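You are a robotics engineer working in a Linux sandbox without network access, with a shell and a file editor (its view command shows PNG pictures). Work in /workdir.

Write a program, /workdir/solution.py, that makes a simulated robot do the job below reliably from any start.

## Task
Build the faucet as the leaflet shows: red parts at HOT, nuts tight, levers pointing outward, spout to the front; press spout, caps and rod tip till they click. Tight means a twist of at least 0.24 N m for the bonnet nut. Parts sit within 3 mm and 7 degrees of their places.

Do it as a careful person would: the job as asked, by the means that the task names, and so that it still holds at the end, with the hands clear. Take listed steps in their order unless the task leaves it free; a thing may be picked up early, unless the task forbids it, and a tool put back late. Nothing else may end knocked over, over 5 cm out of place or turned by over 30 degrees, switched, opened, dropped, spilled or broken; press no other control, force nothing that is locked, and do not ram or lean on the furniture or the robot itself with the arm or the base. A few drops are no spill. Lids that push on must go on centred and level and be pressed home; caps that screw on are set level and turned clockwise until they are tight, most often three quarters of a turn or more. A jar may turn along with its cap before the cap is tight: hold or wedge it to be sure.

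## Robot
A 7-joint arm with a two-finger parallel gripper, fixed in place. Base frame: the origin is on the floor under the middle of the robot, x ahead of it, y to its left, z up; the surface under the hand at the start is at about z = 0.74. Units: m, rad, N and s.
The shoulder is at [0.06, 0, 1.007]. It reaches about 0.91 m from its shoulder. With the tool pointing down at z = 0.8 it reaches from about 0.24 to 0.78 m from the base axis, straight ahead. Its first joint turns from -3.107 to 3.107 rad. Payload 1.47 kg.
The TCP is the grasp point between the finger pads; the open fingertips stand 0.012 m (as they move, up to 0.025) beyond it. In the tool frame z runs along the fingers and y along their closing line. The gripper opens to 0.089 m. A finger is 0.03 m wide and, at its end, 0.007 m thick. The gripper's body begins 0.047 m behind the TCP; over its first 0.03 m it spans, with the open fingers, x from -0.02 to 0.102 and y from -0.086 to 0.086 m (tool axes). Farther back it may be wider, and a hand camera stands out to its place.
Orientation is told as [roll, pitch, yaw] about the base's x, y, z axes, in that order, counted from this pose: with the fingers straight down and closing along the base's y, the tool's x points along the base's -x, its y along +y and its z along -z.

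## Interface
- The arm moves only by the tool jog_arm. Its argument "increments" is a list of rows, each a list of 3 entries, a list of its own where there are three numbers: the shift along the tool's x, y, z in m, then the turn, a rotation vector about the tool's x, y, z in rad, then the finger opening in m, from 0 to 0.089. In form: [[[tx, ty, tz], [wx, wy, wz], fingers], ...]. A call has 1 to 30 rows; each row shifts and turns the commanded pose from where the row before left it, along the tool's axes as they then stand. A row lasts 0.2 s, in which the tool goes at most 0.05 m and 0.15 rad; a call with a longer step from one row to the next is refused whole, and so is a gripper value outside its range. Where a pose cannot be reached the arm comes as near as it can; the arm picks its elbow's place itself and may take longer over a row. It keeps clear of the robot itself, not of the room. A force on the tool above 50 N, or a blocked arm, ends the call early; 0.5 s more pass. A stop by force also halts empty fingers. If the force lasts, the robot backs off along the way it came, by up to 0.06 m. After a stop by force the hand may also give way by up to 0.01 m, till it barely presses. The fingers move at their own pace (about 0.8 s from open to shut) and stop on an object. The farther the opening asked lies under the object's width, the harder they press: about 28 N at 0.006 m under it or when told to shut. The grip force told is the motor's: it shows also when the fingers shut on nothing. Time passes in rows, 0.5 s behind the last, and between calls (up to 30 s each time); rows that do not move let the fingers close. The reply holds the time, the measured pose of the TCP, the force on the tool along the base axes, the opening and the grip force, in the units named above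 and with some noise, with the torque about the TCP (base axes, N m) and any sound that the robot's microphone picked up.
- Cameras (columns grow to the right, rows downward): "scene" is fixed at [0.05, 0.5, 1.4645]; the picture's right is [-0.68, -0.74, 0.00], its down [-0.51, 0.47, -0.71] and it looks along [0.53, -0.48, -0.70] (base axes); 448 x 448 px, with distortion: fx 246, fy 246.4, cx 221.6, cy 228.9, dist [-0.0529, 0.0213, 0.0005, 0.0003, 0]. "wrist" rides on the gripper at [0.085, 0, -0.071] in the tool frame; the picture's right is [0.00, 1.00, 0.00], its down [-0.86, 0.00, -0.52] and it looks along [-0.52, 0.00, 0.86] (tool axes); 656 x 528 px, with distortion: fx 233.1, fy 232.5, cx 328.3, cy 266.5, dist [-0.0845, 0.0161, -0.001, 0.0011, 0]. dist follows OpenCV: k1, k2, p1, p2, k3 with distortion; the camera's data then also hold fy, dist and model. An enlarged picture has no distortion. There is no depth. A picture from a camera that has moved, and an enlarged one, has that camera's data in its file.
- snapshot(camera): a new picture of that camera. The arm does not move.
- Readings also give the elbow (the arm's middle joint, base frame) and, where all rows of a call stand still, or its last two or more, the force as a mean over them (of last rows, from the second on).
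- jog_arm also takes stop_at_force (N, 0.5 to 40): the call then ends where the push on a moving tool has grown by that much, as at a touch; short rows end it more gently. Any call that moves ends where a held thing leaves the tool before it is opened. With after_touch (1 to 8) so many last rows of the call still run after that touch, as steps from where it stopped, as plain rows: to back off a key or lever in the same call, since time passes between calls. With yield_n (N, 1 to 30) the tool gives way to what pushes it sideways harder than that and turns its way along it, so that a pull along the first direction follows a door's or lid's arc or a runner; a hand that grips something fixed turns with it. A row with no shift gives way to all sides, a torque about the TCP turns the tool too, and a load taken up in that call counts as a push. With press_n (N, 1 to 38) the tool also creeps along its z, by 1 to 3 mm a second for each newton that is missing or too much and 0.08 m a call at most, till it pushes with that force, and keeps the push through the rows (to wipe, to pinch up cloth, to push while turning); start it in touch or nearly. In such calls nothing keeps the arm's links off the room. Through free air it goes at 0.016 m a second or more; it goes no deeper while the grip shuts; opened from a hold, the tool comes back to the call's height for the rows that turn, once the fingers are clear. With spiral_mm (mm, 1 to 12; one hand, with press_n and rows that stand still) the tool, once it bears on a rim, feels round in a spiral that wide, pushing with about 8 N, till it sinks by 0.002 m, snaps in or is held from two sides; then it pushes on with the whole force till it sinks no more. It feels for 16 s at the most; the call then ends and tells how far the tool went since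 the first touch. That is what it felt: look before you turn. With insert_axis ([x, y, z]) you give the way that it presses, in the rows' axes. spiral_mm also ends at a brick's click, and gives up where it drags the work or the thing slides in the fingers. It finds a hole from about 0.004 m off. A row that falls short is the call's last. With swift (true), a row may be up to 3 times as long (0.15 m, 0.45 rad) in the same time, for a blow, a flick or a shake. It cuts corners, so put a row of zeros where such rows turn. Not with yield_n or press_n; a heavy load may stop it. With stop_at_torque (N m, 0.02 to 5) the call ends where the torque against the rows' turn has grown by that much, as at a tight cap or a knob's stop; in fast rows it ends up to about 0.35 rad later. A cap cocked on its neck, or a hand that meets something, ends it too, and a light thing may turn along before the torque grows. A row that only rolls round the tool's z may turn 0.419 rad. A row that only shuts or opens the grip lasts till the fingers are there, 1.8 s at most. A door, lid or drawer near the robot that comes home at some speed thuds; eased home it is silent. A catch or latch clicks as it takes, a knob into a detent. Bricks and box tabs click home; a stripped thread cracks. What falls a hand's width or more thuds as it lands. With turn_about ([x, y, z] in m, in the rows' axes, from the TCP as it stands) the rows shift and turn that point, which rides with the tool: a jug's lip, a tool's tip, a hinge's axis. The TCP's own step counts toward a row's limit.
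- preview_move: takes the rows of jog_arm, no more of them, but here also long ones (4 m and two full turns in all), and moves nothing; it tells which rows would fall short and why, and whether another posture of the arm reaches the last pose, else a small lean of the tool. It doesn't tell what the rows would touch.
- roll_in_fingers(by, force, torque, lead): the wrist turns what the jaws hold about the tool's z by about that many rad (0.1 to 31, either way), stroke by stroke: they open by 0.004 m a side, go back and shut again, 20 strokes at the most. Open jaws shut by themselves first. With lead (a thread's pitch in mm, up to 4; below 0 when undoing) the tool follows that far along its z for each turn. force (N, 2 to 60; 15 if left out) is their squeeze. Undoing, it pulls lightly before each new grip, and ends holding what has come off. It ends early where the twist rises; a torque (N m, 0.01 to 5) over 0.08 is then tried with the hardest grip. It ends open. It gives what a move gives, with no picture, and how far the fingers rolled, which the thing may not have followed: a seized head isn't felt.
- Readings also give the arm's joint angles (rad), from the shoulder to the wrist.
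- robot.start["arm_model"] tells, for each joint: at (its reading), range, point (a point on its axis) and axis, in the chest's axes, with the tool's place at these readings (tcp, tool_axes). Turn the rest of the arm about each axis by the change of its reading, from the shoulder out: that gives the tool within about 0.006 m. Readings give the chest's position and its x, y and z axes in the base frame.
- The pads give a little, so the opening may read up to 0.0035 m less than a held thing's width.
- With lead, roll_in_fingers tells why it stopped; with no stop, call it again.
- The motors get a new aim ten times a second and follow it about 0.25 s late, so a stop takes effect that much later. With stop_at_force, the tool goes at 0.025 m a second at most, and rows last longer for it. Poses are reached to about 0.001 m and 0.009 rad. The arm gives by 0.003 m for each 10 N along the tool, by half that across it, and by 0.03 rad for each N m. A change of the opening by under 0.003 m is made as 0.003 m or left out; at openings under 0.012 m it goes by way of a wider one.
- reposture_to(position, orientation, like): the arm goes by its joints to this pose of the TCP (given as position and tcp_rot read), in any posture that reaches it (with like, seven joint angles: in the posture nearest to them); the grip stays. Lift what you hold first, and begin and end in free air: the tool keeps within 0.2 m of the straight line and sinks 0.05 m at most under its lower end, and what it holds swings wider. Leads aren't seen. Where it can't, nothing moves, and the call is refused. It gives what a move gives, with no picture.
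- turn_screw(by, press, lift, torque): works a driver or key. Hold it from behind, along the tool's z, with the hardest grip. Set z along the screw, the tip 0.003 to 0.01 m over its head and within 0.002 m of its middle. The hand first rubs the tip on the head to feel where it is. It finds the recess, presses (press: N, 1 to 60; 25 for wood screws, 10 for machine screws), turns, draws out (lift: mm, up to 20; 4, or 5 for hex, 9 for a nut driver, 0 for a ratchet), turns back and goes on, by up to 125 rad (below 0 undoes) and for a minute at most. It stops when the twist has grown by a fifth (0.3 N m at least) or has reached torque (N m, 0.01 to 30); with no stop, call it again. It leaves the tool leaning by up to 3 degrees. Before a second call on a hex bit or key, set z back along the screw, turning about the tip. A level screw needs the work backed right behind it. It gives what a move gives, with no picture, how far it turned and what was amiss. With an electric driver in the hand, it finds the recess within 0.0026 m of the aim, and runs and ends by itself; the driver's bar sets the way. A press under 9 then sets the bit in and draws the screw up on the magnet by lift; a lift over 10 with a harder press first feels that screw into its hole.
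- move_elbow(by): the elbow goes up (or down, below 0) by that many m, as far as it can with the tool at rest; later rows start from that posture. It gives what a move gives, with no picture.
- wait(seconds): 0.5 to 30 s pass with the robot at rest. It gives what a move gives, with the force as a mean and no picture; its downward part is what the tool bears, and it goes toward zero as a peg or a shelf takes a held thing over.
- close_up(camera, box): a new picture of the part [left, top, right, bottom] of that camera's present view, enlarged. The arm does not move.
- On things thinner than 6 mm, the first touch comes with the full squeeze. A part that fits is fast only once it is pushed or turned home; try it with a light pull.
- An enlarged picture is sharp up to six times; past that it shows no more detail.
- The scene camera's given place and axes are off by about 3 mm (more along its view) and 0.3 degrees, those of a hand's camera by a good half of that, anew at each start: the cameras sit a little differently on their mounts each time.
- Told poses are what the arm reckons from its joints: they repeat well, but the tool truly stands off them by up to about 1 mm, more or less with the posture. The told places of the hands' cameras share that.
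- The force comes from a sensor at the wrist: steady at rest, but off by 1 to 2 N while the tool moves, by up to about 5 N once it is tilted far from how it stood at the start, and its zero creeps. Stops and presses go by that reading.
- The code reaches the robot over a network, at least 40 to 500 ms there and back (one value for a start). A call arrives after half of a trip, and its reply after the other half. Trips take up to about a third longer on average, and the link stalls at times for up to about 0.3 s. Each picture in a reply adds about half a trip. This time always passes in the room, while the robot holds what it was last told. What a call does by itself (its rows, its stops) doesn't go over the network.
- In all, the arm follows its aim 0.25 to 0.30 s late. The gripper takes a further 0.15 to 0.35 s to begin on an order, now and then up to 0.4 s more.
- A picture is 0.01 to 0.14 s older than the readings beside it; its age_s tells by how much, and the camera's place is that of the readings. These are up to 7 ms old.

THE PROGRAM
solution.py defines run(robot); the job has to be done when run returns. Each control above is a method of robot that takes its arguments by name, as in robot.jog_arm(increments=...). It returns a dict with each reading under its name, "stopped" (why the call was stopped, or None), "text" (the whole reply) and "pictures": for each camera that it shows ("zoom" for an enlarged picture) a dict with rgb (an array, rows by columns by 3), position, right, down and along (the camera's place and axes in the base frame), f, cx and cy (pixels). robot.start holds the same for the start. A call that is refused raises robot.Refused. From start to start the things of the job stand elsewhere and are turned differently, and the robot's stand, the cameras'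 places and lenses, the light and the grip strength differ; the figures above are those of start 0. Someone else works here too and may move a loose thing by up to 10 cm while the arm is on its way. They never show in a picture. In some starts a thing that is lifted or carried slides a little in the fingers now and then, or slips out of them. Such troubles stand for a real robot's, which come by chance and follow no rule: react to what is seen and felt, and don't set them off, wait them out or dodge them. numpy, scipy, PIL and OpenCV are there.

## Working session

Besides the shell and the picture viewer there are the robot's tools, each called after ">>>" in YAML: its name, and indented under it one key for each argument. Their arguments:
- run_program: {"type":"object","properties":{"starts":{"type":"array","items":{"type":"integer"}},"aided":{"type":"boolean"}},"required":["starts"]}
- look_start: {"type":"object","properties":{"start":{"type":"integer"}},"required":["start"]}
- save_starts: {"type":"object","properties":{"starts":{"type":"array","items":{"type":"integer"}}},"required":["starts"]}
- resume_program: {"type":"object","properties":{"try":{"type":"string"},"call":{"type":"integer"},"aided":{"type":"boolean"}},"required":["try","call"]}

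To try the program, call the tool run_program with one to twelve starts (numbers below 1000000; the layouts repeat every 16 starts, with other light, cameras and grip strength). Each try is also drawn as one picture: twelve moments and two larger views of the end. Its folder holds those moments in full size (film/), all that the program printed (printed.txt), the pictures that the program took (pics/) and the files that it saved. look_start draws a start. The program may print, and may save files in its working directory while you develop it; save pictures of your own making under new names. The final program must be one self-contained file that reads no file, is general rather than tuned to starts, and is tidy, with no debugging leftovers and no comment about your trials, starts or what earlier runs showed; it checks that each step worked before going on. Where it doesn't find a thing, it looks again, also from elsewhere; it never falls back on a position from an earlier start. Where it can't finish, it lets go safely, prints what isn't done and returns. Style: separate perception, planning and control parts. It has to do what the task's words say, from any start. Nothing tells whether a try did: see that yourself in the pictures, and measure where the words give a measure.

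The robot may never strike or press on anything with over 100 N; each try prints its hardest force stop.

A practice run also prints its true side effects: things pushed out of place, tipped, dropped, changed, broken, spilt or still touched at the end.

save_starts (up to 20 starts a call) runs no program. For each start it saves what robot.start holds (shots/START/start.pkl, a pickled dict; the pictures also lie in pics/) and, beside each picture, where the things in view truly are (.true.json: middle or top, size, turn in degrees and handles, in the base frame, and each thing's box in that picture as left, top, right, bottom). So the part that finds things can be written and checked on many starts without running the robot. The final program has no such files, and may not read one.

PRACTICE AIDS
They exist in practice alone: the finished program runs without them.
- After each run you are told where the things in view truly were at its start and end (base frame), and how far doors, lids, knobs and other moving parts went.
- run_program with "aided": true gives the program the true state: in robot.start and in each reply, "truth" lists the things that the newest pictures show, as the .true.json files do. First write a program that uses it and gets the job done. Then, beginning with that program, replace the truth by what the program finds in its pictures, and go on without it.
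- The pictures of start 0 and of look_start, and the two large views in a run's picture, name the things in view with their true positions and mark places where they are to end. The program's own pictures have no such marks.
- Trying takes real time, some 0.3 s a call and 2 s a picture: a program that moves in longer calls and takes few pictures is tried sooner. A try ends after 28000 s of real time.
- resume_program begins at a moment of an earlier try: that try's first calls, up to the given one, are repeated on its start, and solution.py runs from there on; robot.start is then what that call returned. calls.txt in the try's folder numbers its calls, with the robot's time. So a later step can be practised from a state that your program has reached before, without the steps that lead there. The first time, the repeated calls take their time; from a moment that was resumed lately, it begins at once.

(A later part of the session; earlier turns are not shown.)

```bash
cd /workdir; wc -l src/*.py dev/*; cat src/a_geometry.py src/a_models.py
```

```text
   177 src/a_geometry.py
    93 src/a_models.py
   183 src/b_vision.py
   168 src/c_perception.py
   110 src/c_search.py
   185 src/d_planning.py
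   123 src/e_control.py
   351 src/f_job.py
    62 dev/base.py
    13 dev/cal1.py
    27 dev/cal2.py
    26 dev/cal3.py
    94 dev/debug.py
   122 dev/exp1.py
    54 dev/exp2.py
    43 dev/fit2.py
    25 dev/fit3.py
    58 dev/fitdims.py
    30 dev/lib.py
    52 dev/meas.py
     1 dev/mk.sh
     1 dev/mk2.sh
     1 dev/mk3.sh
     1 dev/mkd.sh
    12 dev/mont.py
    22 dev/ortho.py
    34 dev/prof.py
    12 dev/run1.py
  2080 total
"""Assembles a three-hole faucet in the order of its leaflet.

The file has five parts: geometry and part models, perception, planning, control, and the job itself.
"""
import itertools
from dataclasses import dataclass
from functools import cached_property

import cv2
import numpy as np
from scipy.optimize import least_squares
from scipy.spatial.transform import Rotation

# ======================================================================================================
# Geometry and part models
# ======================================================================================================

MM = 1e-3
DEG = np.pi / 180
X, Y, Z = np.eye(3)


def unit(v):
    return v / (np.linalg.norm(v, axis=-1, keepdims=True) + 1e-12)


def wrap(angle, period=2 * np.pi):
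    return (angle + period / 2) % period - period / 2


def turn(rotation_vector):
    return Rotation.from_rotvec(rotation_vector).as_matrix()


def turn_vector(matrix):
    return Rotation.from_matrix(matrix).as_rotvec()


def swing(a, b):
    """Rotation vector of the shortest turn from direction a to direction b."""
    axis = np.cross(a, b)
    if np.linalg.norm(axis) < 1e-9:
        axis = np.cross(a, X if abs(a[0]) < 0.9 else Y) * 1e-9
    return unit(axis / np.linalg.norm(axis)) * np.arctan2(np.linalg.norm(axis), np.dot(a, b))


class Pose:
    """A rigid transform."""

    def __init__(self, t=(0, 0, 0), R=None):
        self.t = np.array(t, float)
        self.R = np.eye(3) if R is None else np.array(R, float)

    def __matmul__(self, other):
        return Pose(self(other.t), self.R @ other.R)

    def __call__(self, points):
        return np.asarray(points) @ self.R.T + self.t

    def inverse(self):
        return Pose(-self.R.T @ self.t, self.R.T)

    def shifted(self, by):
        return Pose(self.t + by, self.R)

    def turned(self, rotation_vector, about=None):
        about, R = self.t if about is None else about, turn(rotation_vector)
        return Pose(about + R @ (self.t - about), R @ self.R)

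    @property
    def axis(self):
        return self.R[:, 2]

    @property
    def tilt(self):
        return np.arccos(np.clip(self.R[2, 2], -1, 1))

    @property
    def yaw(self):
        level = turn(swing(self.axis, Z)) @ self.R
        return np.arctan2(level[1, 0], level[0, 0])


def upright(t, yaw=0.0):
    return Pose(t, turn(Z * yaw))


def lathe(profile, sides=40):
    """Rings of a solid of revolution; the (radius, height) profile in mm has the solid on its left."""
    r, z = np.array(profile, float).T[:, :, None] * MM
    a = (np.arange(sides) + 0.5) * 2 * np.pi / sides
    return np.stack([r * np.cos(a), r * np.sin(a), z + 0 * a], -1)


def square(profile):
    """Like lathe, for a square section; the profile gives half widths."""
    return lathe([(w * np.sqrt(2), z) for w, z in profile], 4)


def box(x, y, z):
    """Rings of a box with the given extents in mm."""
    low, high = np.array([x, y, z], float).T * MM
    return (low + high) / 2 + square([(0, -1), (1, -1), (1, 1), (0, 1)]) / MM * (high - low) / 2


def tube(path, sides=32):
    """Rings of a tube with a closed far end, along a path of (x, z, radius) in mm."""
    steps = unit(np.diff(np.array(path, float)[:, :2], axis=0))
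    headings = np.arctan2(*np.vstack([steps[:1], steps[1:] + steps[:-1], steps[-1:]]).T)
    rings = [Pose([x * MM, 0, z * MM], turn(Y * heading))(lathe([(r, 0)], sides)[0])
             for (x, z, r), heading in zip(path, headings)]
    return np.array([*rings, np.tile(rings[-1].mean(0), (sides, 1))])


class Mesh:
    """A quad mesh joined from stacks of rings; folds sharper than `sharp` show as lines in a picture."""

    def __init__(self, *stacks, sharp=30 * DEG):
        self.stacks = stacks
        vertices, quads, edges, sides = [], [], [], []
        for rings in stacks:
            corner = sum(map(len, vertices)) + np.arange(rings[..., 0].size).reshape(rings.shape[:2])
            face = sum(map(len, quads)) + np.arange(corner[1:].size).reshape(corner[1:].shape)
            after = np.roll(corner, -1, 1)
            vertices.append(rings.reshape(-1, 3))
            quads.append(np.stack([corner[:-1], after[:-1], after[1:], corner[1:]], -1).reshape(-1, 4))
            edges += [np.stack([corner[1:-1], after[1:-1]], -1), np.stack([corner[:-1], corner[1:]], -1)]
            sides += [np.stack([face[:-1], face[1:]], -1), np.stack([np.roll(face, 1, 1), face], -1)]
            if np.allclose(rings[0], rings[-1]):
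                edges.append(np.stack([corner[0], after[0]], -1))
                sides.append(np.stack([face[-1], face[0]], -1))
        self.vertices = np.vstack(vertices)
        self.quads = q = self.vertices[np.vstack(quads)]
        self.edges = self.vertices[np.vstack([e.reshape(-1, 2) for e in edges])]
        self.sides = np.vstack([s.reshape(-1, 2) for s in sides])
        self.normals = unit(np.cross(q[:, 2] - q[:, 0], q[:, 3] - q[:, 1]) / MM ** 2)
        self.sharp = self.normals[self.sides].prod(1).sum(-1) < np.cos(sharp)
        low, high = self.vertices.min(0), self.vertices.max(0)
        self.centre = (low + high) / 2
        self.radius = np.linalg.norm(self.vertices - self.centre, axis=1).max()

    def faces_toward(self, eye):
        return ((eye - self.quads.mean(1)) * self.normals).sum(-1) > 0

    def hides(self, eye, points):
        """Which points lie behind this mesh as seen from the eye."""
        front = self.faces_toward(eye)
        corners, normals, rays = self.quads[front] - eye, self.normals[front], points - eye
        walls = np.cross(corners, np.roll(corners, -1, 1))
        behind = rays @ normals.T < (corners[:, 0] * normals).sum(-1) - 0.15 * MM
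        for k in range(4):
            behind &= rays @ walls[:, k].T <= 0
        return behind.any(1)

    def outline(self, eye, count):
        """Points on the folds and contours that the eye sees, and the lines' directions there."""
        front = self.faces_toward(eye)[self.sides]
        edges = self.edges[front.any(1) & (self.sharp | ~front.all(1))]
        steps = edges[:, 1] - edges[:, 0]
        lengths = np.linalg.norm(np.cross(steps, unit(edges[:, 0] - eye)), axis=1) + 1e-12
        ends = np.cumsum(lengths)
        marks = (np.arange(count) + 0.5) * ends[-1] / count
        k = np.searchsorted(ends, marks)
        points = edges[k, 1] - steps[k] * ((ends[k] - marks) / lengths[k])[:, None]
        seen = ~self.hides(eye, points)
        return points[seen], unit(steps[k])[seen]

    @cached_property
    def surface(self):
        """Points spread over the surface."""
        points, spacing = [], 3 * MM
        for a, b, c, d in self.quads:
            u, v = (np.linspace(0, 1, 2 + int(np.linalg.norm(side) / spacing))[:, None] for side in (c - d, d - a))
            near, far = a + u * (b - a), d + u * (c - d)
            points.append((near + v[:, None] * (far - near)).reshape(-1, 3))
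        points = np.vstack(points)
        return points[np.unique(np.round(points / spacing), axis=0, return_index=True)[1]]


# Parts stand on z = 0 with their axis along z; a lever's handle and the spout's nose point along x.
RING = Mesh(lathe([(20, 0), (25.5, 0), (25.5, 10), (19.9, 10), (19.2, 9.3), (19.2, 0.7), (20, 0)]))
CARTRIDGE = Mesh(lathe([(0, 0), (8.8, 0), (8.8, 26), (5.9, 26), (5.9, 51), (5.1, 51.8), (0, 51.8)], 32),
                 square([(3.7, 51.8), (3.7, 67.4), (0, 67.4)]),
                 lathe([(2, 67.4), (2, 72), (1.1, 73), (0, 73)], 16),
                 box((-12.7, 12.7), (-3.3, 3.3), (17.8, 21.8)))
NUT = Mesh(lathe([(15, 0), (17.85, 0), (17.85, 17.7), (7.3, 17.7), (6.6, 16.9), (6.6, 14), (15, 14), (15, 0)]))
BELL = Mesh(lathe([(19.5, 0), (22.5, 0), (22.5, 22), (21.6, 28), (13.8, 40.2), (11, 45), (6.7, 45), (6.7, 38),
                   (19.5, 22), (19.5, 0)]), sharp=50 * DEG)
LEVER = Mesh(lathe([(6.2, 0), (11, 0), (11, 16), (6.2, 16)]), square([(6.3, 16), (4.2, 16), (4.2, 0), (6.3, 0)]),
             Pose([0, 0, 7.8 * MM], turn(Y * np.pi / 2))(
                 lathe([(4.2, 10), (6.4, 50.6), (6.4, 58), (3.9, 62), (0, 62)], 24)), sharp=60 * DEG)
CAP = Mesh(lathe([(0, 0), (9, 0), (9, 10.2), (5.4, 12), (0, 13)]), sharp=40 * DEG)
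ROD = Mesh(lathe([(0, 0), (4, 0), (4, 84), (2, 84), (2, 88.4), (1.3, 89.3), (0, 89.3)], 24))
TIP = Mesh(lathe([(0, 0), (8, 0), (8, 13.1), (4.8, 15), (0, 16)]), sharp=40 * DEG)
SPOUT = Mesh(lathe([(0, 30), (9.5, 30), (9.5, 1.3), (10.7, 0), (22.4, 0), (22.4, 5), (15.8, 14.1), (14.7, 28),
                    (13.9, 51.8)]),
             tube([(0, 51.8, 13.8), (3.9, 69.9, 13.8), (16.7, 82.4, 13.2), (32.9, 91.8, 12), (50.6, 92.9, 11.7),
                   (72.8, 87, 11.4), (87.7, 67.9, 11)]), sharp=60 * DEG)

PEG = Mesh(lathe([(0, 0), (8.5, 0), (8.5, 20), (0, 20)]))
WIDE_CUP = Mesh(lathe([(9.3, 0), (15, 0), (15, 10), (9.3, 10), (9.3, 0)]))
TALL_CUP = Mesh(lathe([(4.5, 0), (11, 0), (11, 23), (4.5, 23), (4.5, 0)]))


def circle(radius, height):
    return lathe([(radius, height)], 10)[0]


def line(start, end):
    return np.linspace(start, end, 8) * MM


@dataclass(eq=False)
class Kind:
    """A kind of part: how many there are, how it looks, and where the fingers may hold it. Sizes are in mm."""
    name: str
    count: int
    mesh: Mesh
    colour: str
    marks: np.ndarray  # points that show this colour
    width: float = 0  # between the fingers
    band: tuple = (0, 0)  # the heights between which the fingers hold it
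    sides: int = 0  # from how many sides it looks alike; 0 for a round part
    holder: Mesh = None  # what it stands in at first


KINDS = {kind.name: kind for kind in (
    Kind("ring", 3, RING, "black", circle(22.3, 9), 51, (2, 10)),
    Kind("red cartridge", 1, CARTRIDGE, "red", line((0, 0, 16), (0, 0, 44)), 7.4, (53.5, 67), 2, WIDE_CUP),
    Kind("blue cartridge", 1, CARTRIDGE, "blue", line((0, 0, 16), (0, 0, 44)), 7.4, (53.5, 67), 2, WIDE_CUP),
    Kind("nut", 2, NUT, "brass", circle(12, 17), 35.7, (3, 17.7)),
    Kind("lever", 2, LEVER, "brass", line((15, 0, 9), (57, 0, 9)), 23.6, (2.5, 16), 1),
    Kind("red cap", 1, CAP, "red", circle(4, 8), 18, (2, 10.2)),
    Kind("blue cap", 1, CAP, "blue", circle(4, 8), 18, (2, 10.2)),
    Kind("tip", 1, TIP, "brass", circle(4, 10), 16, (2, 13.1)),
    Kind("bell", 2, BELL, "dark", circle(3, 45), 45, (6, 22)),
    Kind("rod", 1, ROD, "chrome", line((0, 0, 5), (0, 0, 88)), 8, (62, 84), holder=TALL_CUP),
    Kind("spout", 1, SPOUT, "chrome", np.vstack([line((0, 0, 5), (0, 0, 60)), SPOUT.stacks[1].mean(1)]), 28.8,
         (35, 52), 1),
    Kind("peg", 1, PEG, "wood", circle(4, 18)))}

# The deck's frame lies on the mat under the spout's stub, with x to the rear.
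SLAB = Mesh(box((-52, 52), (-145, 145), (0, 20)))
FLANGE = [(0, 20), (18.5, 20), (18.5, 22.7), (17.3, 24)]
VALVE = Mesh(lathe(FLANGE + [(14, 24), (14, 46), (10.5, 46), (9.5, 44.9), (9.5, 24), (0, 24)]))
STUB = Mesh(lathe(FLANGE + [(9, 24), (9, 54.5), (7.5, 56), (0, 56)]))
GUIDE = Mesh(lathe([(0, 20), (8, 20), (8, 42), (5.6, 42), (4.6, 40.8), (4.6, 24), (0, 24)]))
FITTINGS = {"left": (VALVE, Pose([0, 102 * MM, 0])), "right": (VALVE, Pose([0, -102 * MM, 0])),
            "stub": (STUB, Pose()), "guide": (GUIDE, Pose([37 * MM, 0, 0]))}
DECK = Mesh(*SLAB.stacks, *(pose(rings) for mesh, pose in FITTINGS.values() for rings in mesh.stacks))
SLAB_TOP = 20 * MM
TABLE_HEIGHT = 0.74
MAT_THICKNESS = 9 * MM

WIDEST = 0.089


def fingertips(opening):
    """How far the fingertips stand beyond the TCP: the fingers swing on links 55 mm long."""
    return np.sqrt(0.055 ** 2 - (opening / 2 - 0.009) ** 2) - 0.030


def hand_boxes(opening):
    """The hand as boxes (x, y and z extents in mm) in the tool frame; fingers first."""
    gap, tip = opening / 2 / MM, fingertips(opening) / MM
    finger = [((-15, 15), (gap, gap + 7), (tip - 18, tip)), ((-15, 15), (gap, gap + 14), (tip - 40, tip - 16)),
              ((-15, 15), (gap + 3, gap + 27), (tip - 56, tip - 32)), ((-15, 15), (gap, gap + 42), (-85, tip - 52))]
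    return np.array(finger + [(x, (-y[1], -y[0]), z) for x, y, z in finger] + [
        ((-21, 21), (-55, 55), (-80, -47)), ((-38, 38), (-58, 58), (-160, -80)), ((-62, -20), (-22, 22), (-140, -85)),
        ((66, 102), (-16, 16), (-92, -47)), ((20, 80), (-10, 10), (-135, -75)), ((-50, 50), (-50, 50), (-290, -160))])
```

```bash
cd /workdir; cat src/b_vision.py
```

```text
# ======================================================================================================
# Perception: pictures and model fitting
# ======================================================================================================

def told_pose(picture):
    axes = np.transpose([picture["right"], picture["down"], picture["along"]])
    return Pose(picture["position"], Rotation.from_matrix(axes).as_matrix())


class View:
    """An undistorted picture with the pose of its camera and the meshes that may block the sight."""

    def __init__(self, rgb, f, centre, camera, blockers=()):
        self.rgb, self.f, self.centre, self.camera, self.blockers = rgb, f, np.array(centre), camera, list(blockers)
        self.size, self.copies = np.array(rgb.shape[1::-1]), {}
        tone = cv2.GaussianBlur(np.sqrt(rgb.astype(np.float32) / 255 + 0.02), (0, 0), 1.0)
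        self.gradients = [cv2.Sobel(tone, -1, *order, ksize=3) / 8 for order in ((1, 0), (0, 1))]
        grain = np.percentile(np.linalg.norm(self.gradients[0], axis=-1), 25)
        self.faint = 0.003 + 2 * min(grain, 0.002)

    @classmethod
    def of(cls, picture, camera=None, blockers=()):
        rgb, f, cx, cy = (picture[key] for key in ("rgb", "f", "cx", "cy"))
        if picture.get("dist") is not None:
            lens = [np.array([[f, 0, cx], [0, fy, cy], [0, 0, 1]]) for fy in (picture.get("fy", f), f)]
            rgb = cv2.undistort(rgb, lens[0], np.array(picture["dist"], float), None, lens[1])
        return cls(rgb, f, (cx, cy), camera or told_pose(picture), blockers)

    def coarse(self, point, pixel):
        """The same view with pixels of the given size at a point."""
        factor = max(round(2 * pixel / self.pixel_size(point)) / 2, 1)
        if factor not in self.copies:
            rgb = cv2.resize(self.rgb, None, fx=1 / factor, fy=1 / factor, interpolation=cv2.INTER_AREA)
            centre = (self.centre + 0.5) / factor - 0.5
            self.copies[factor] = View(rgb, self.f / factor, centre, self.camera, self.blockers)
        return self.copies[factor]

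    def colours(self, points):
        """The picture's colours at a grid of points; black outside of it."""
        return cv2.remap(self.rgb, self.project(points).astype(np.float32), None, cv2.INTER_LINEAR)

    def project(self, points):
        local = (points - self.camera.t) @ self.camera.R
        return self.centre + self.f * local[..., :2] / np.maximum(local[..., 2:], 1e-3)

    def on_level(self, pixels, height):
        """Where the rays through the pixels meet a level plane."""
        flat = (np.asarray(pixels, float) - self.centre) / self.f
        rays = np.concatenate([flat, np.ones_like(flat[..., :1])], -1) @ self.camera.R.T
        return self.camera.t + rays * (height - self.camera.t[2]) / np.minimum(rays[..., 2:], -1e-3)

    def pixel_size(self, point):
        return (point - self.camera.t) @ self.camera.axis / self.f

    def shows(self, points, margin=3):
        pixels = self.project(points)
        return ((pixels > margin) & (pixels < self.size - 1 - margin)).all(-1)

    def unblocked(self, points, margin=3):
        free = self.shows(points, margin)
        for mesh, pose in self.blockers:
            back = pose.inverse()
            free[free] = ~mesh.hides(back(self.camera.t), back(points[free]))
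        return free

    def outline(self, mesh, pose, count, margin=3):
        """The visible outline: its points in the mesh's frame, their pixels and the normals in the picture."""
        points, directions = mesh.outline(pose.inverse()(self.camera.t), count)
        free = self.unblocked(pose(points), margin)
        points, directions = points[free], directions[free]
        pixels = self.project(pose(points))
        along = unit(self.project(pose(points + 0.1 * MM * directions)) - pixels)
        return points, pixels, along[:, ::-1] * [-1, 1]

    def edge_strength(self, pixels, normals):
        """How strongly the picture shows an edge across the normals, at pixels of shape (points, samples, 2)."""
        along = normals[:, None, ::-1] * [1, -1]
        gx, gy = (sum(cv2.remap(g, (pixels + k * along).astype(np.float32), None, cv2.INTER_LINEAR)
                      for k in (-2, 0, 2)) / 3 for g in self.gradients)
        nx, ny = normals.T[:, :, None, None]
        return np.maximum(np.linalg.norm(gx * nx + gy * ny, axis=-1) - np.linalg.norm(gy * nx - gx * ny, axis=-1), 0)

    def edges_near(self, pixels, normals, reach):
        """Offsets along the normals, and weights, of the three clearest edges within reach of each pixel."""
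        offsets = np.arange(-reach - 1, reach + 1.5)
        g = self.edge_strength(pixels[:, None] + offsets[:, None] * normals[:, None], normals)
        before, here, after = g[:, :-2], g[:, 1:-1], g[:, 2:]
        peaks = here * ((here >= before) & (here > after) & (here > self.faint / 2))
        exact = offsets[1:-1] + np.clip((before - after) / 2 / np.minimum(before - 2 * here + after, -1e-9), -1, 1)
        best = np.argsort(-peaks, axis=1)[:, :3]
        peaks = np.take_along_axis(peaks, best, 1)
        return np.take_along_axis(exact, best, 1), peaks / (peaks + self.faint)

    @cached_property
    def evidence(self):
        """For each of twelve directions, how clearly an edge with that normal passes near each pixel."""
        (gx, gy), layers = self.gradients, []
        for angle in np.arange(12) * np.pi / 12:
            c, s = np.float32([np.cos(angle), np.sin(angle)])
            edge = np.linalg.norm(gx * c + gy * s, axis=-1) - 1.5 * np.linalg.norm(gy * c - gx * s, axis=-1)
            edge = np.maximum(edge - self.faint / 2, 0)
            edge = cv2.GaussianBlur(edge / (edge + 2 * self.faint), (0, 0), 0.8)
            layers.append(edge - 0.6 * cv2.blur(edge, (17, 17)))
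        return np.pad(np.array(layers)[:, 1:-1, 1:-1], ((0, 0), (1, 1), (1, 1)))

    def match(self, mesh, pose, shifts, count=90):
        """How well the outline lies on edges, for each of the shifts of the pose."""
        points, _, normals = self.outline(mesh, pose, count, margin=-self.size.max())
        if len(points) < count / 4:
            return np.zeros(len(shifts))
        layers = np.round(np.arctan2(normals[:, 1], normals[:, 0]) * 12 / np.pi).astype(int) % 12
        pixels = np.clip(np.round(self.project(pose(points) + shifts[:, None])).astype(int), 0, self.size - 1)
        return self.evidence[layers, pixels[..., 1], pixels[..., 0]].mean(1)


def disc(radius, step):
    """Level shifts that fill a disc."""
    steps = np.arange(-int(radius / step), int(radius / step) + 1) * step
    shifts = np.array([(x, y, 0) for x in steps for y in steps])
    return shifts[np.linalg.norm(shifts, axis=1) <= radius]


def search(views, mesh, poses, shifts):
    """Slides each pose over the shifts. Returns each one's best place with its score, the best first."""
    found = []
    for pose in poses:
        scores = np.mean([view.match(mesh, pose, shifts) for view in views], 0)
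        found.append((scores.max(), pose.shifted(shifts[scores.argmax()])))
    return sorted(found, key=lambda item: -item[0])


@dataclass
class Trace:
    """Outline points of a model paired with the edges found beside them in one view."""
    view: View
    points: np.ndarray
    pixels: np.ndarray
    normals: np.ndarray
    offsets: np.ndarray
    weights: np.ndarray

    def misses(self, pixels, tolerance):
        """Distance in pixels from each point to its likeliest edge, and the weight that pair deserves."""
        gaps = ((pixels - self.pixels) * self.normals).sum(-1)[:, None] - self.offsets
        weights = self.weights * np.exp(-0.5 * (gaps / tolerance) ** 2)
        rows, best = np.arange(len(gaps)), weights.argmax(1)
        return gaps[rows, best], weights[rows, best]


def trace(view, mesh, pose, reach, count=500):
    points, pixels, normals = view.outline(mesh, pose, count)
    if len(points) < 10:
        return None
    return Trace(view, points, pixels, normals, *view.edges_near(pixels, normals, reach))


def refine(views, mesh, pose, spread, frame=np.eye(3), reaches=(10, 5, 3), expected=None):
    """Fits a pose to the edges in the views. `spread` tells how far it may shift along and turn about the
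    axes of `frame` from the expected pose. Returns the pose and the share of the outline that was found."""
    expected = expected or pose
    pivot, prior = mesh.centre, np.diag(1 / np.maximum(spread, 1e-7) ** 2)
    traces = []
    for reach in reaches:
        traces = [t for t in (trace(view, mesh, pose, reach) for view in views) if t]
        for tolerance in np.geomspace(reach * 0.7, max(reach * 0.25, 0.8), 5):
            off = np.r_[(pose(pivot) - expected(pivot)) @ frame, turn_vector(pose.R @ expected.R.T) @ frame]
            normal, pull = prior.copy(), prior @ off
            for t in traces:
                world, camera = pose(t.points), t.view.camera
                pixels = t.view.project(world)
                gaps, weights = t.misses(pixels, tolerance)
                slant = ((pixels - t.view.centre) * t.normals).sum(-1)
                push = np.c_[t.view.f * t.normals, -slant] @ camera.R.T / ((world - camera.t) @ camera.axis)[:, None]
                jacobian = np.c_[push @ frame, np.cross(world - pose(pivot), push) @ frame]
                weights = weights * 0.25 / tolerance ** 2
                normal += jacobian.T @ (jacobian * weights[:, None])
                pull += jacobian.T @ (gaps * weights)
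            step = -np.linalg.solve(normal, pull)
            pose = pose.turned(frame @ step[3:], pose(pivot)).shifted(frame @ step[:3])
    found = [t.misses(t.view.project(pose(t.points)), 1.5)[1] for t in traces]
    return pose, float(np.concatenate(found).mean()) if found else 0.0
```

```bash
cd /workdir; cat src/c_perception.py src/c_search.py
```

```text
# ======================================================================================================
# Perception: the mat, the deck and the loose parts
# ======================================================================================================

def grid(frame, xs, ys):
    """Points on a frame's level plane, with x running down the rows."""
    x, y = np.meshgrid(xs, ys, indexing="ij")
    return frame(np.stack([x, y, 0 * x], -1))


def tints(rgb):
    """The log ratios of red and of blue to green, and the brightness."""
    r, g, b = np.moveaxis(np.log(rgb.astype(np.float32) + 6), -1, 0)
    return np.stack([r - g, b - g, rgb.max(-1) / 255], -1)


def largest_blob(mask):
    count, labels, stats, _ = cv2.connectedComponentsWithStats(mask.astype(np.uint8))
    return labels == 1 + stats[1:, cv2.CC_STAT_AREA].argmax() if count > 1 else mask > 0


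def opened(mask, size):
    return cv2.morphologyEx(mask.astype(np.uint8), cv2.MORPH_OPEN, np.ones((size, size))) > 0


def rectangle_around(points):
    """The frame and half sizes of the tightest level rectangle; its x runs across it, away from the robot."""
    centre, sizes, angle = cv2.minAreaRect(points[:, :2].astype(np.float32))
    yaw = angle * DEG + np.pi / 2 * (sizes[0] > sizes[1])
    yaw = azimuth(centre) + wrap(yaw - azimuth(centre), np.pi)
    return upright([*centre, points[0, 2]], yaw), np.sort(sizes) / 2


@dataclass
class Mat:
    """The teal mat: its frame, its half sizes, and its tints as the camera shows them."""
    frame: Pose
    half: np.ndarray
    tint: np.ndarray

    def covers(self, points, margin=0.0):
        return (abs(self.frame.inverse()(points)[..., :2]) < self.half + margin).all(-1)

    def height_at(self, points):
        return self.frame.t[2] - MAT_THICKNESS * ~self.covers(points)

    def rest(self, mesh, pose):
        """The pose raised or lowered until the part just touches the mat or the table."""
        points = pose(mesh.surface)
        return pose.shifted(Z * (self.height_at(points) - points[:, 2]).max())

    def hover(self, mesh, pose):
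        """How far a pose is from one in which the part could rest; a leaning part needs both mat and table."""
        points = pose(mesh.surface)
        gaps, covered = points[:, 2] - self.height_at(points), self.covers(points)
        if 7 * DEG < pose.tilt < 60 * DEG:
            return max(abs(gaps[side].min(initial=MAT_THICKNESS)) for side in (covered, ~covered))
        return abs(gaps.min())

    def nearest_edge(self, point):
        """The outward direction at the mat's nearest edge, and how far beyond that edge a point lies."""
        local = self.frame.inverse()(point)[:2]
        k = np.argmax(abs(local) - self.half)
        return self.frame.R[:, k] * np.sign(local[k]), abs(local[k]) - self.half[k]

    def shown_by(self, rgb):
        red, blue, light = np.moveaxis(tints(rgb) - [*self.tint[:2], 0], -1, 0)
        return (abs(red) < 0.07) & (abs(blue) < 0.12) & (light > 0.15)


def find_mat(view, height):
    """The mat is the greenest large area in the picture. Returns None if there is none."""
    cell = 0.003
    points = grid(Pose([0, 0, height]), np.arange(-0.6, 1.2, cell), np.arange(-1.1, 1.1, cell))
    rgb = cv2.medianBlur(view.colours(points), 5)
    lit = tints(rgb)[rgb.max(-1) > 55]
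    greenest = lit[np.argsort(lit[:, 0])[:int(0.15 / cell ** 2)]]
    mat = Mat(Pose(), np.zeros(2), np.median(greenest, 0))
    area = largest_blob(opened(mat.shown_by(rgb), 7))
    if area.sum() * cell ** 2 < 0.1:
        return None
    return Mat(*rectangle_around(points[area]), np.median(tints(rgb[area]), 0))


def trim_mat(views, mat, deck):
    """The mat with its edges measured in close pictures; they run along those of the deck."""
    steps = np.arange(-0.35, 0.25, MM), np.arange(-0.55, 0.55, MM)
    area = np.any([mat.shown_by(view.colours(grid(deck, *steps))) for view in views], 0)
    shares = area.mean(1), area.mean(0)
    ends = np.array([step[share > share.max() / 3][[0, -1]] for step, share in zip(steps, shares)])
    return Mat(deck @ Pose([*ends.mean(1), 0]), np.diff(ends)[:, 0] / 2 + MM, mat.tint)


def find_slab(view, mat):
    """The deck's rough pose: it is the one big thing on the mat. Returns None if there is none of its size."""
    points = grid(mat.frame.shifted(Z * 20 * MM), *(np.arange(0.02 - h, h - 0.02, 0.002) for h in mat.half))
    other = ~opened(mat.shown_by(cv2.medianBlur(view.colours(points), 3)), 5) & view.shows(points)
    other = largest_blob(opened(other, 35))
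    if other.any():
        frame, size = rectangle_around(points[other])
        if np.allclose(size, SLAB.vertices.max(0)[:2], atol=0.025):
            return frame.shifted(-Z * 20 * MM)
    return None


def fit_deck(view, rough):
    """Refines the deck's rough pose in a picture of all of it."""
    poses = [rough.turned(Z * angle) for angle in np.arange(-6, 6.1, 1.5) * DEG]
    pose = search([view.coarse(rough.t, 1.2 * MM)], DECK, poses, disc(0.035, 2 * MM))[0][1]
    return refine([view], DECK, pose, [0.01, 0.01, 0, 0, 0, 0.03], reaches=(8, 5, 3))


def red_side(view, deck):
    """Which valve the red label stands at, and which the blue. Returns None if the labels do not show."""
    redness = []
    for side in (1, -1):
        red, blue, _ = np.moveaxis(tints(view.colours(grid(
            deck.shifted(Z * SLAB_TOP), np.arange(-50, 50) * MM, side * np.arange(50, 140) * MM))), -1, 0)
        redness.append(opened((red > 0.6) & (blue > -0.25), 2).sum() - opened((red < -0.2) & (blue > 0.3), 2).sum())
    if redness[0] * redness[1] >= 0:
        return None
    return ("left", "right") if redness[0] > 0 else ("right", "left")


def calibrate(sightings, mount, deck, deck_height):
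    """Finds the camera's true mount and the deck's pose from sightings of the fittings: each holds the hand's
    pose, a point in the deck's frame and that point as the camera saw it."""
    def unpack(p):
        return mount @ Pose(p[:3], turn(p[3:6])), deck.shifted(p[6:9]).turned(Z * p[9])

    def misses(p):
        camera, frame = unpack(p)
        found = np.array([(hand @ camera).inverse()(frame(point)) for hand, point, _ in sightings])
        seen = np.array([seen for _, _, seen in sightings])
        return (found - seen * found[:, 2:] / seen[:, 2:])[:, :2].ravel()

    def residuals(p):
        return np.r_[misses(p) / (0.3 * MM), p[:3] / (2 * MM), p[3:6] / 0.005,
                     (deck.t[2] + p[8] - deck_height) / (0.3 * MM)]

    return unpack(least_squares(residuals, np.zeros(10), loss="soft_l1", x_scale=MM).x)


class Eye:
    """The hand's camera."""

    def __init__(self, robot, arm):
        self.robot, self.arm = robot, arm
        self.lens = robot.snapshot(camera="wrist")["pictures"]["wrist"]
        self.mount = arm.pose.inverse() @ told_pose(self.lens)

    def wide(self):
        return View.of(self.robot.snapshot(camera="wrist")["pictures"]["wrist"], self.arm.pose @ self.mount)

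    def look(self, point, radius, blockers=()):
        """An enlarged picture of a ball around a point."""
        camera, lens = self.arm.pose @ self.mount, self.lens
        local = camera.inverse()(point)
        slope = local[:2] / local[2]
        bent = slope * np.polyval([lens["dist"][1], lens["dist"][0], 1], slope @ slope)
        size = np.array(lens["rgb"].shape[1::-1])
        half = size / size[1] * np.clip(radius * lens["f"] / local[2], size[1] / 12, size[1] / 2 - 1)
        middle = np.clip(lens["f"] * bent + [lens["cx"], lens["cy"]], half, size - 1 - half)
        reply = self.robot.close_up(camera="wrist", box=[int(v) for v in (*(middle - half), *(middle + half))])
        hand = Mesh(*(box(*extents) for extents in hand_boxes(self.arm.width)[:9]))
        return View.of(reply["pictures"]["zoom"], camera, [(hand, self.arm.pose), *blockers])


@dataclass(eq=False)
class Part:
    kind: Kind
    pose: Pose
    score: float = 0.0
    seated: bool = False

    @property
    def centre(self):
        return self.pose(self.kind.mesh.centre)


def colour_masks(view, mat, things):
    """Where the picture shows each of the parts' colours, leaving out the known things."""
    red, blue, light = np.moveaxis(tints(cv2.medianBlur(view.rgb, 3)) - [*mat.tint[:2], 0], -1, 0)
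    around = tints(cv2.medianBlur(view.rgb, 101)) - [*mat.tint[:2], 0]
    odd = (np.hypot(red - around[..., 0], blue - around[..., 1]) > 0.05) | (light > 1.25 * around[..., 2]) | (light < 0.55 * around[..., 2])
    masks = {"red": (red > 0.5) & (blue > -0.3), "blue": (blue > 0.3) & (red < 0.05),
             "brass": odd & (blue < np.interp(light, [0.7, 0.95], [-0.45, 0.15])), "black": odd & (light < 0.75 * mat.tint[2]) & (blue > -0.03),
             "dark": light < 0.75 * around[..., 2], "wood": odd & (red > 0.26) & (red < 0.55) & (blue > -0.45), "chrome": odd}
    free = np.ones(light.shape, np.uint8)
    for mesh, pose in [*things, *view.blockers]:
        for quad in np.clip(view.project(pose(mesh.quads)), -1e4, 1e4).astype(np.int32):
            cv2.fillConvexPoly(free, quad, 0)
    free = cv2.erode(free, np.ones((7, 7)))
    return {colour: np.pad(cv2.GaussianBlur(np.float32(mask * free), (0, 0), 3)[1:-1, 1:-1], 1)
            for colour, mask in masks.items()}


def attitudes(kind, toppled):
    """Ways in which a part may rest on a level surface."""
    def headings(sides):
        return [upright([0, 0, 0], yaw) for yaw in np.arange(0, 2 * np.pi / sides - 1e-6, 15 * DEG)]

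    poses = headings(kind.sides) if kind.sides else [Pose()]
    if kind.mesh is SPOUT:
        poses += [heading @ Pose(R=turn(X * side * 96 * DEG)) for heading in headings(1) for side in (1, -1)]
    return [pose.shifted(-pose(kind.mesh.centre) * [1, 1, 0] - Z * pose(kind.mesh.vertices)[:, 2].min())
            for pose in poses]


def marked(view, mask, points):
    """How many of the points show in the picture, and how many of those lie in the mask."""
    pixels = np.clip(np.round(view.project(points)).astype(int), 0, view.size - 1)
    return np.array([view.shows(points).sum(-1), mask[pixels[..., 1], pixels[..., 0]].sum(-1)])


def proposals(views, masks, kind, mat, spots, toppled, count):
    """Rough poses at which the pictures show the part's colour."""
    spots = np.c_[spots[:, :2], mat.height_at(spots)]
    poses, seen = attitudes(kind, toppled), [view.shows(spots, -30) for view in views]
    tally = np.zeros((2, len(poses), len(spots)))
    for k, pose in enumerate(poses):
        for view, mask, inside in zip(views, masks, seen):
            tally[:, k, inside] += marked(view, mask[kind.colour], spots[inside, None] + pose(kind.marks))
    shares = tally[1] / (np.maximum(tally[0], len(kind.marks)) + 1)
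    found = []
    while len(found) < count and shares.max() > 0.25:
        k, spot = np.unravel_index(shares.argmax(), shares.shape)
        found.append(poses[k].shifted(spots[spot]))
        alike = [np.trace(pose.R.T @ poses[k].R) > 2.7 for pose in poses]
        shares[np.ix_(alike, np.linalg.norm(spots - spots[spot], axis=1) < 0.013)] = 0
    return found


def leanings(mesh, pose, pivot, mat):
    """The pose as it would rest, and the ways in which it could lean over the mat's edge there."""
    outward, beyond = mat.nearest_edge(pose(mesh.centre))
    tilts = np.array([0, 12, 17, 23, 31, 41] if abs(beyond) < min(mesh.radius, 0.03) + 8 * MM else [0]) * DEG
    return [mat.rest(mesh, pose.turned(np.cross(Z, outward) * tilt, pivot)) for tilt in tilts]


def find_parts(views, kind, mat, spots, things, toppled=False):
    """Candidates for parts of a kind at the spots, scored by outline and colour; the best first."""
    masks = [colour_masks(view, mat, things) for view in views]
    held = Mesh(*kind.mesh.stacks, *kind.holder.stacks) if kind.holder else kind.mesh
    matches, found = [], []
    for rough in proposals(views, masks, kind, mat, spots, toppled, 300 if kind.mesh is ROD else 60):
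        centre, mesh = rough(kind.marks.mean(0)), held if rough.tilt < 0.1 else kind.mesh
        k = np.argmin([abs(view.project(centre) / view.size - 0.5).max() for view in views])
        turns = np.array([-5, 0, 5] if kind.sides else [0]) * DEG
        poses = [pose for angle in turns for pose in leanings(mesh, rough.turned(Z * angle, centre), centre, mat)]
        for score, pose in search([views[k].coarse(centre, 0.9 * MM)], mesh, poses, disc(0.011, 1.1 * MM)):
            pose = mat.rest(mesh, pose)
            if mat.hover(mesh, pose) < 3.5 * MM:
                matches.append((score, pose, mesh, k))
                break
    for _, pose, mesh, k in sorted(matches, key=lambda match: -match[0])[:4 * kind.count + 6]:
        pose, score = refine([views[k]], mesh, pose, [0.003, 0.003, 0.0005, 0.03, 0.03, 0.1], reaches=(5, 3, 3))
        coloured = marked(views[k], masks[k][kind.colour], pose(kind.marks))[1] / len(kind.marks)
        clear = views[k].coarse(pose.t, 0.9 * MM).match(mesh, pose, np.zeros((1, 3)), 200)[0]
        found.append(Part(kind, pose, (score / 2 + clear) * min(0.7 + coloured, 1)))
        found[-1].dbg = (score, clear, coloured)
    return sorted(found, key=lambda part: -part.score)


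def fit_resting(views, kind, guess, mat):
    """The precise pose of a loose part in close pictures, and the share of its outline that was found."""
    mesh, pivot = kind.mesh, guess(kind.marks.mean(0))
    level = guess.turned(swing(guess.axis, Z), pivot) if guess.tilt < 60 * DEG else guess
    turns = np.array([-8, -4, 0, 4, 8] if kind.sides or guess.tilt > 60 * DEG else [0]) * DEG
    poses = [pose for angle in turns for pose in leanings(mesh, level.turned(Z * angle, pivot), pivot, mat)]
    coarse, fits = [view.coarse(pivot, 0.55 * MM) for view in views], []
    for _, pose in search(coarse, mesh, [guess, *poses], disc(0.012, 0.7 * MM))[:5]:
        loose = 0.06 if pose.tilt > 5 * DEG or kind.sides == 1 else 0.02
        pose, score = refine(views, mesh, pose, [0.003, 0.003, 0.001, loose, loose, 0.1], reaches=(8, 5, 3))
        fits.append((score - max(mat.hover(mesh, pose) - 1.5 * MM, 0) / (30 * MM), pose))
    return max(fits, key=lambda fit: fit[0])[::-1]
```

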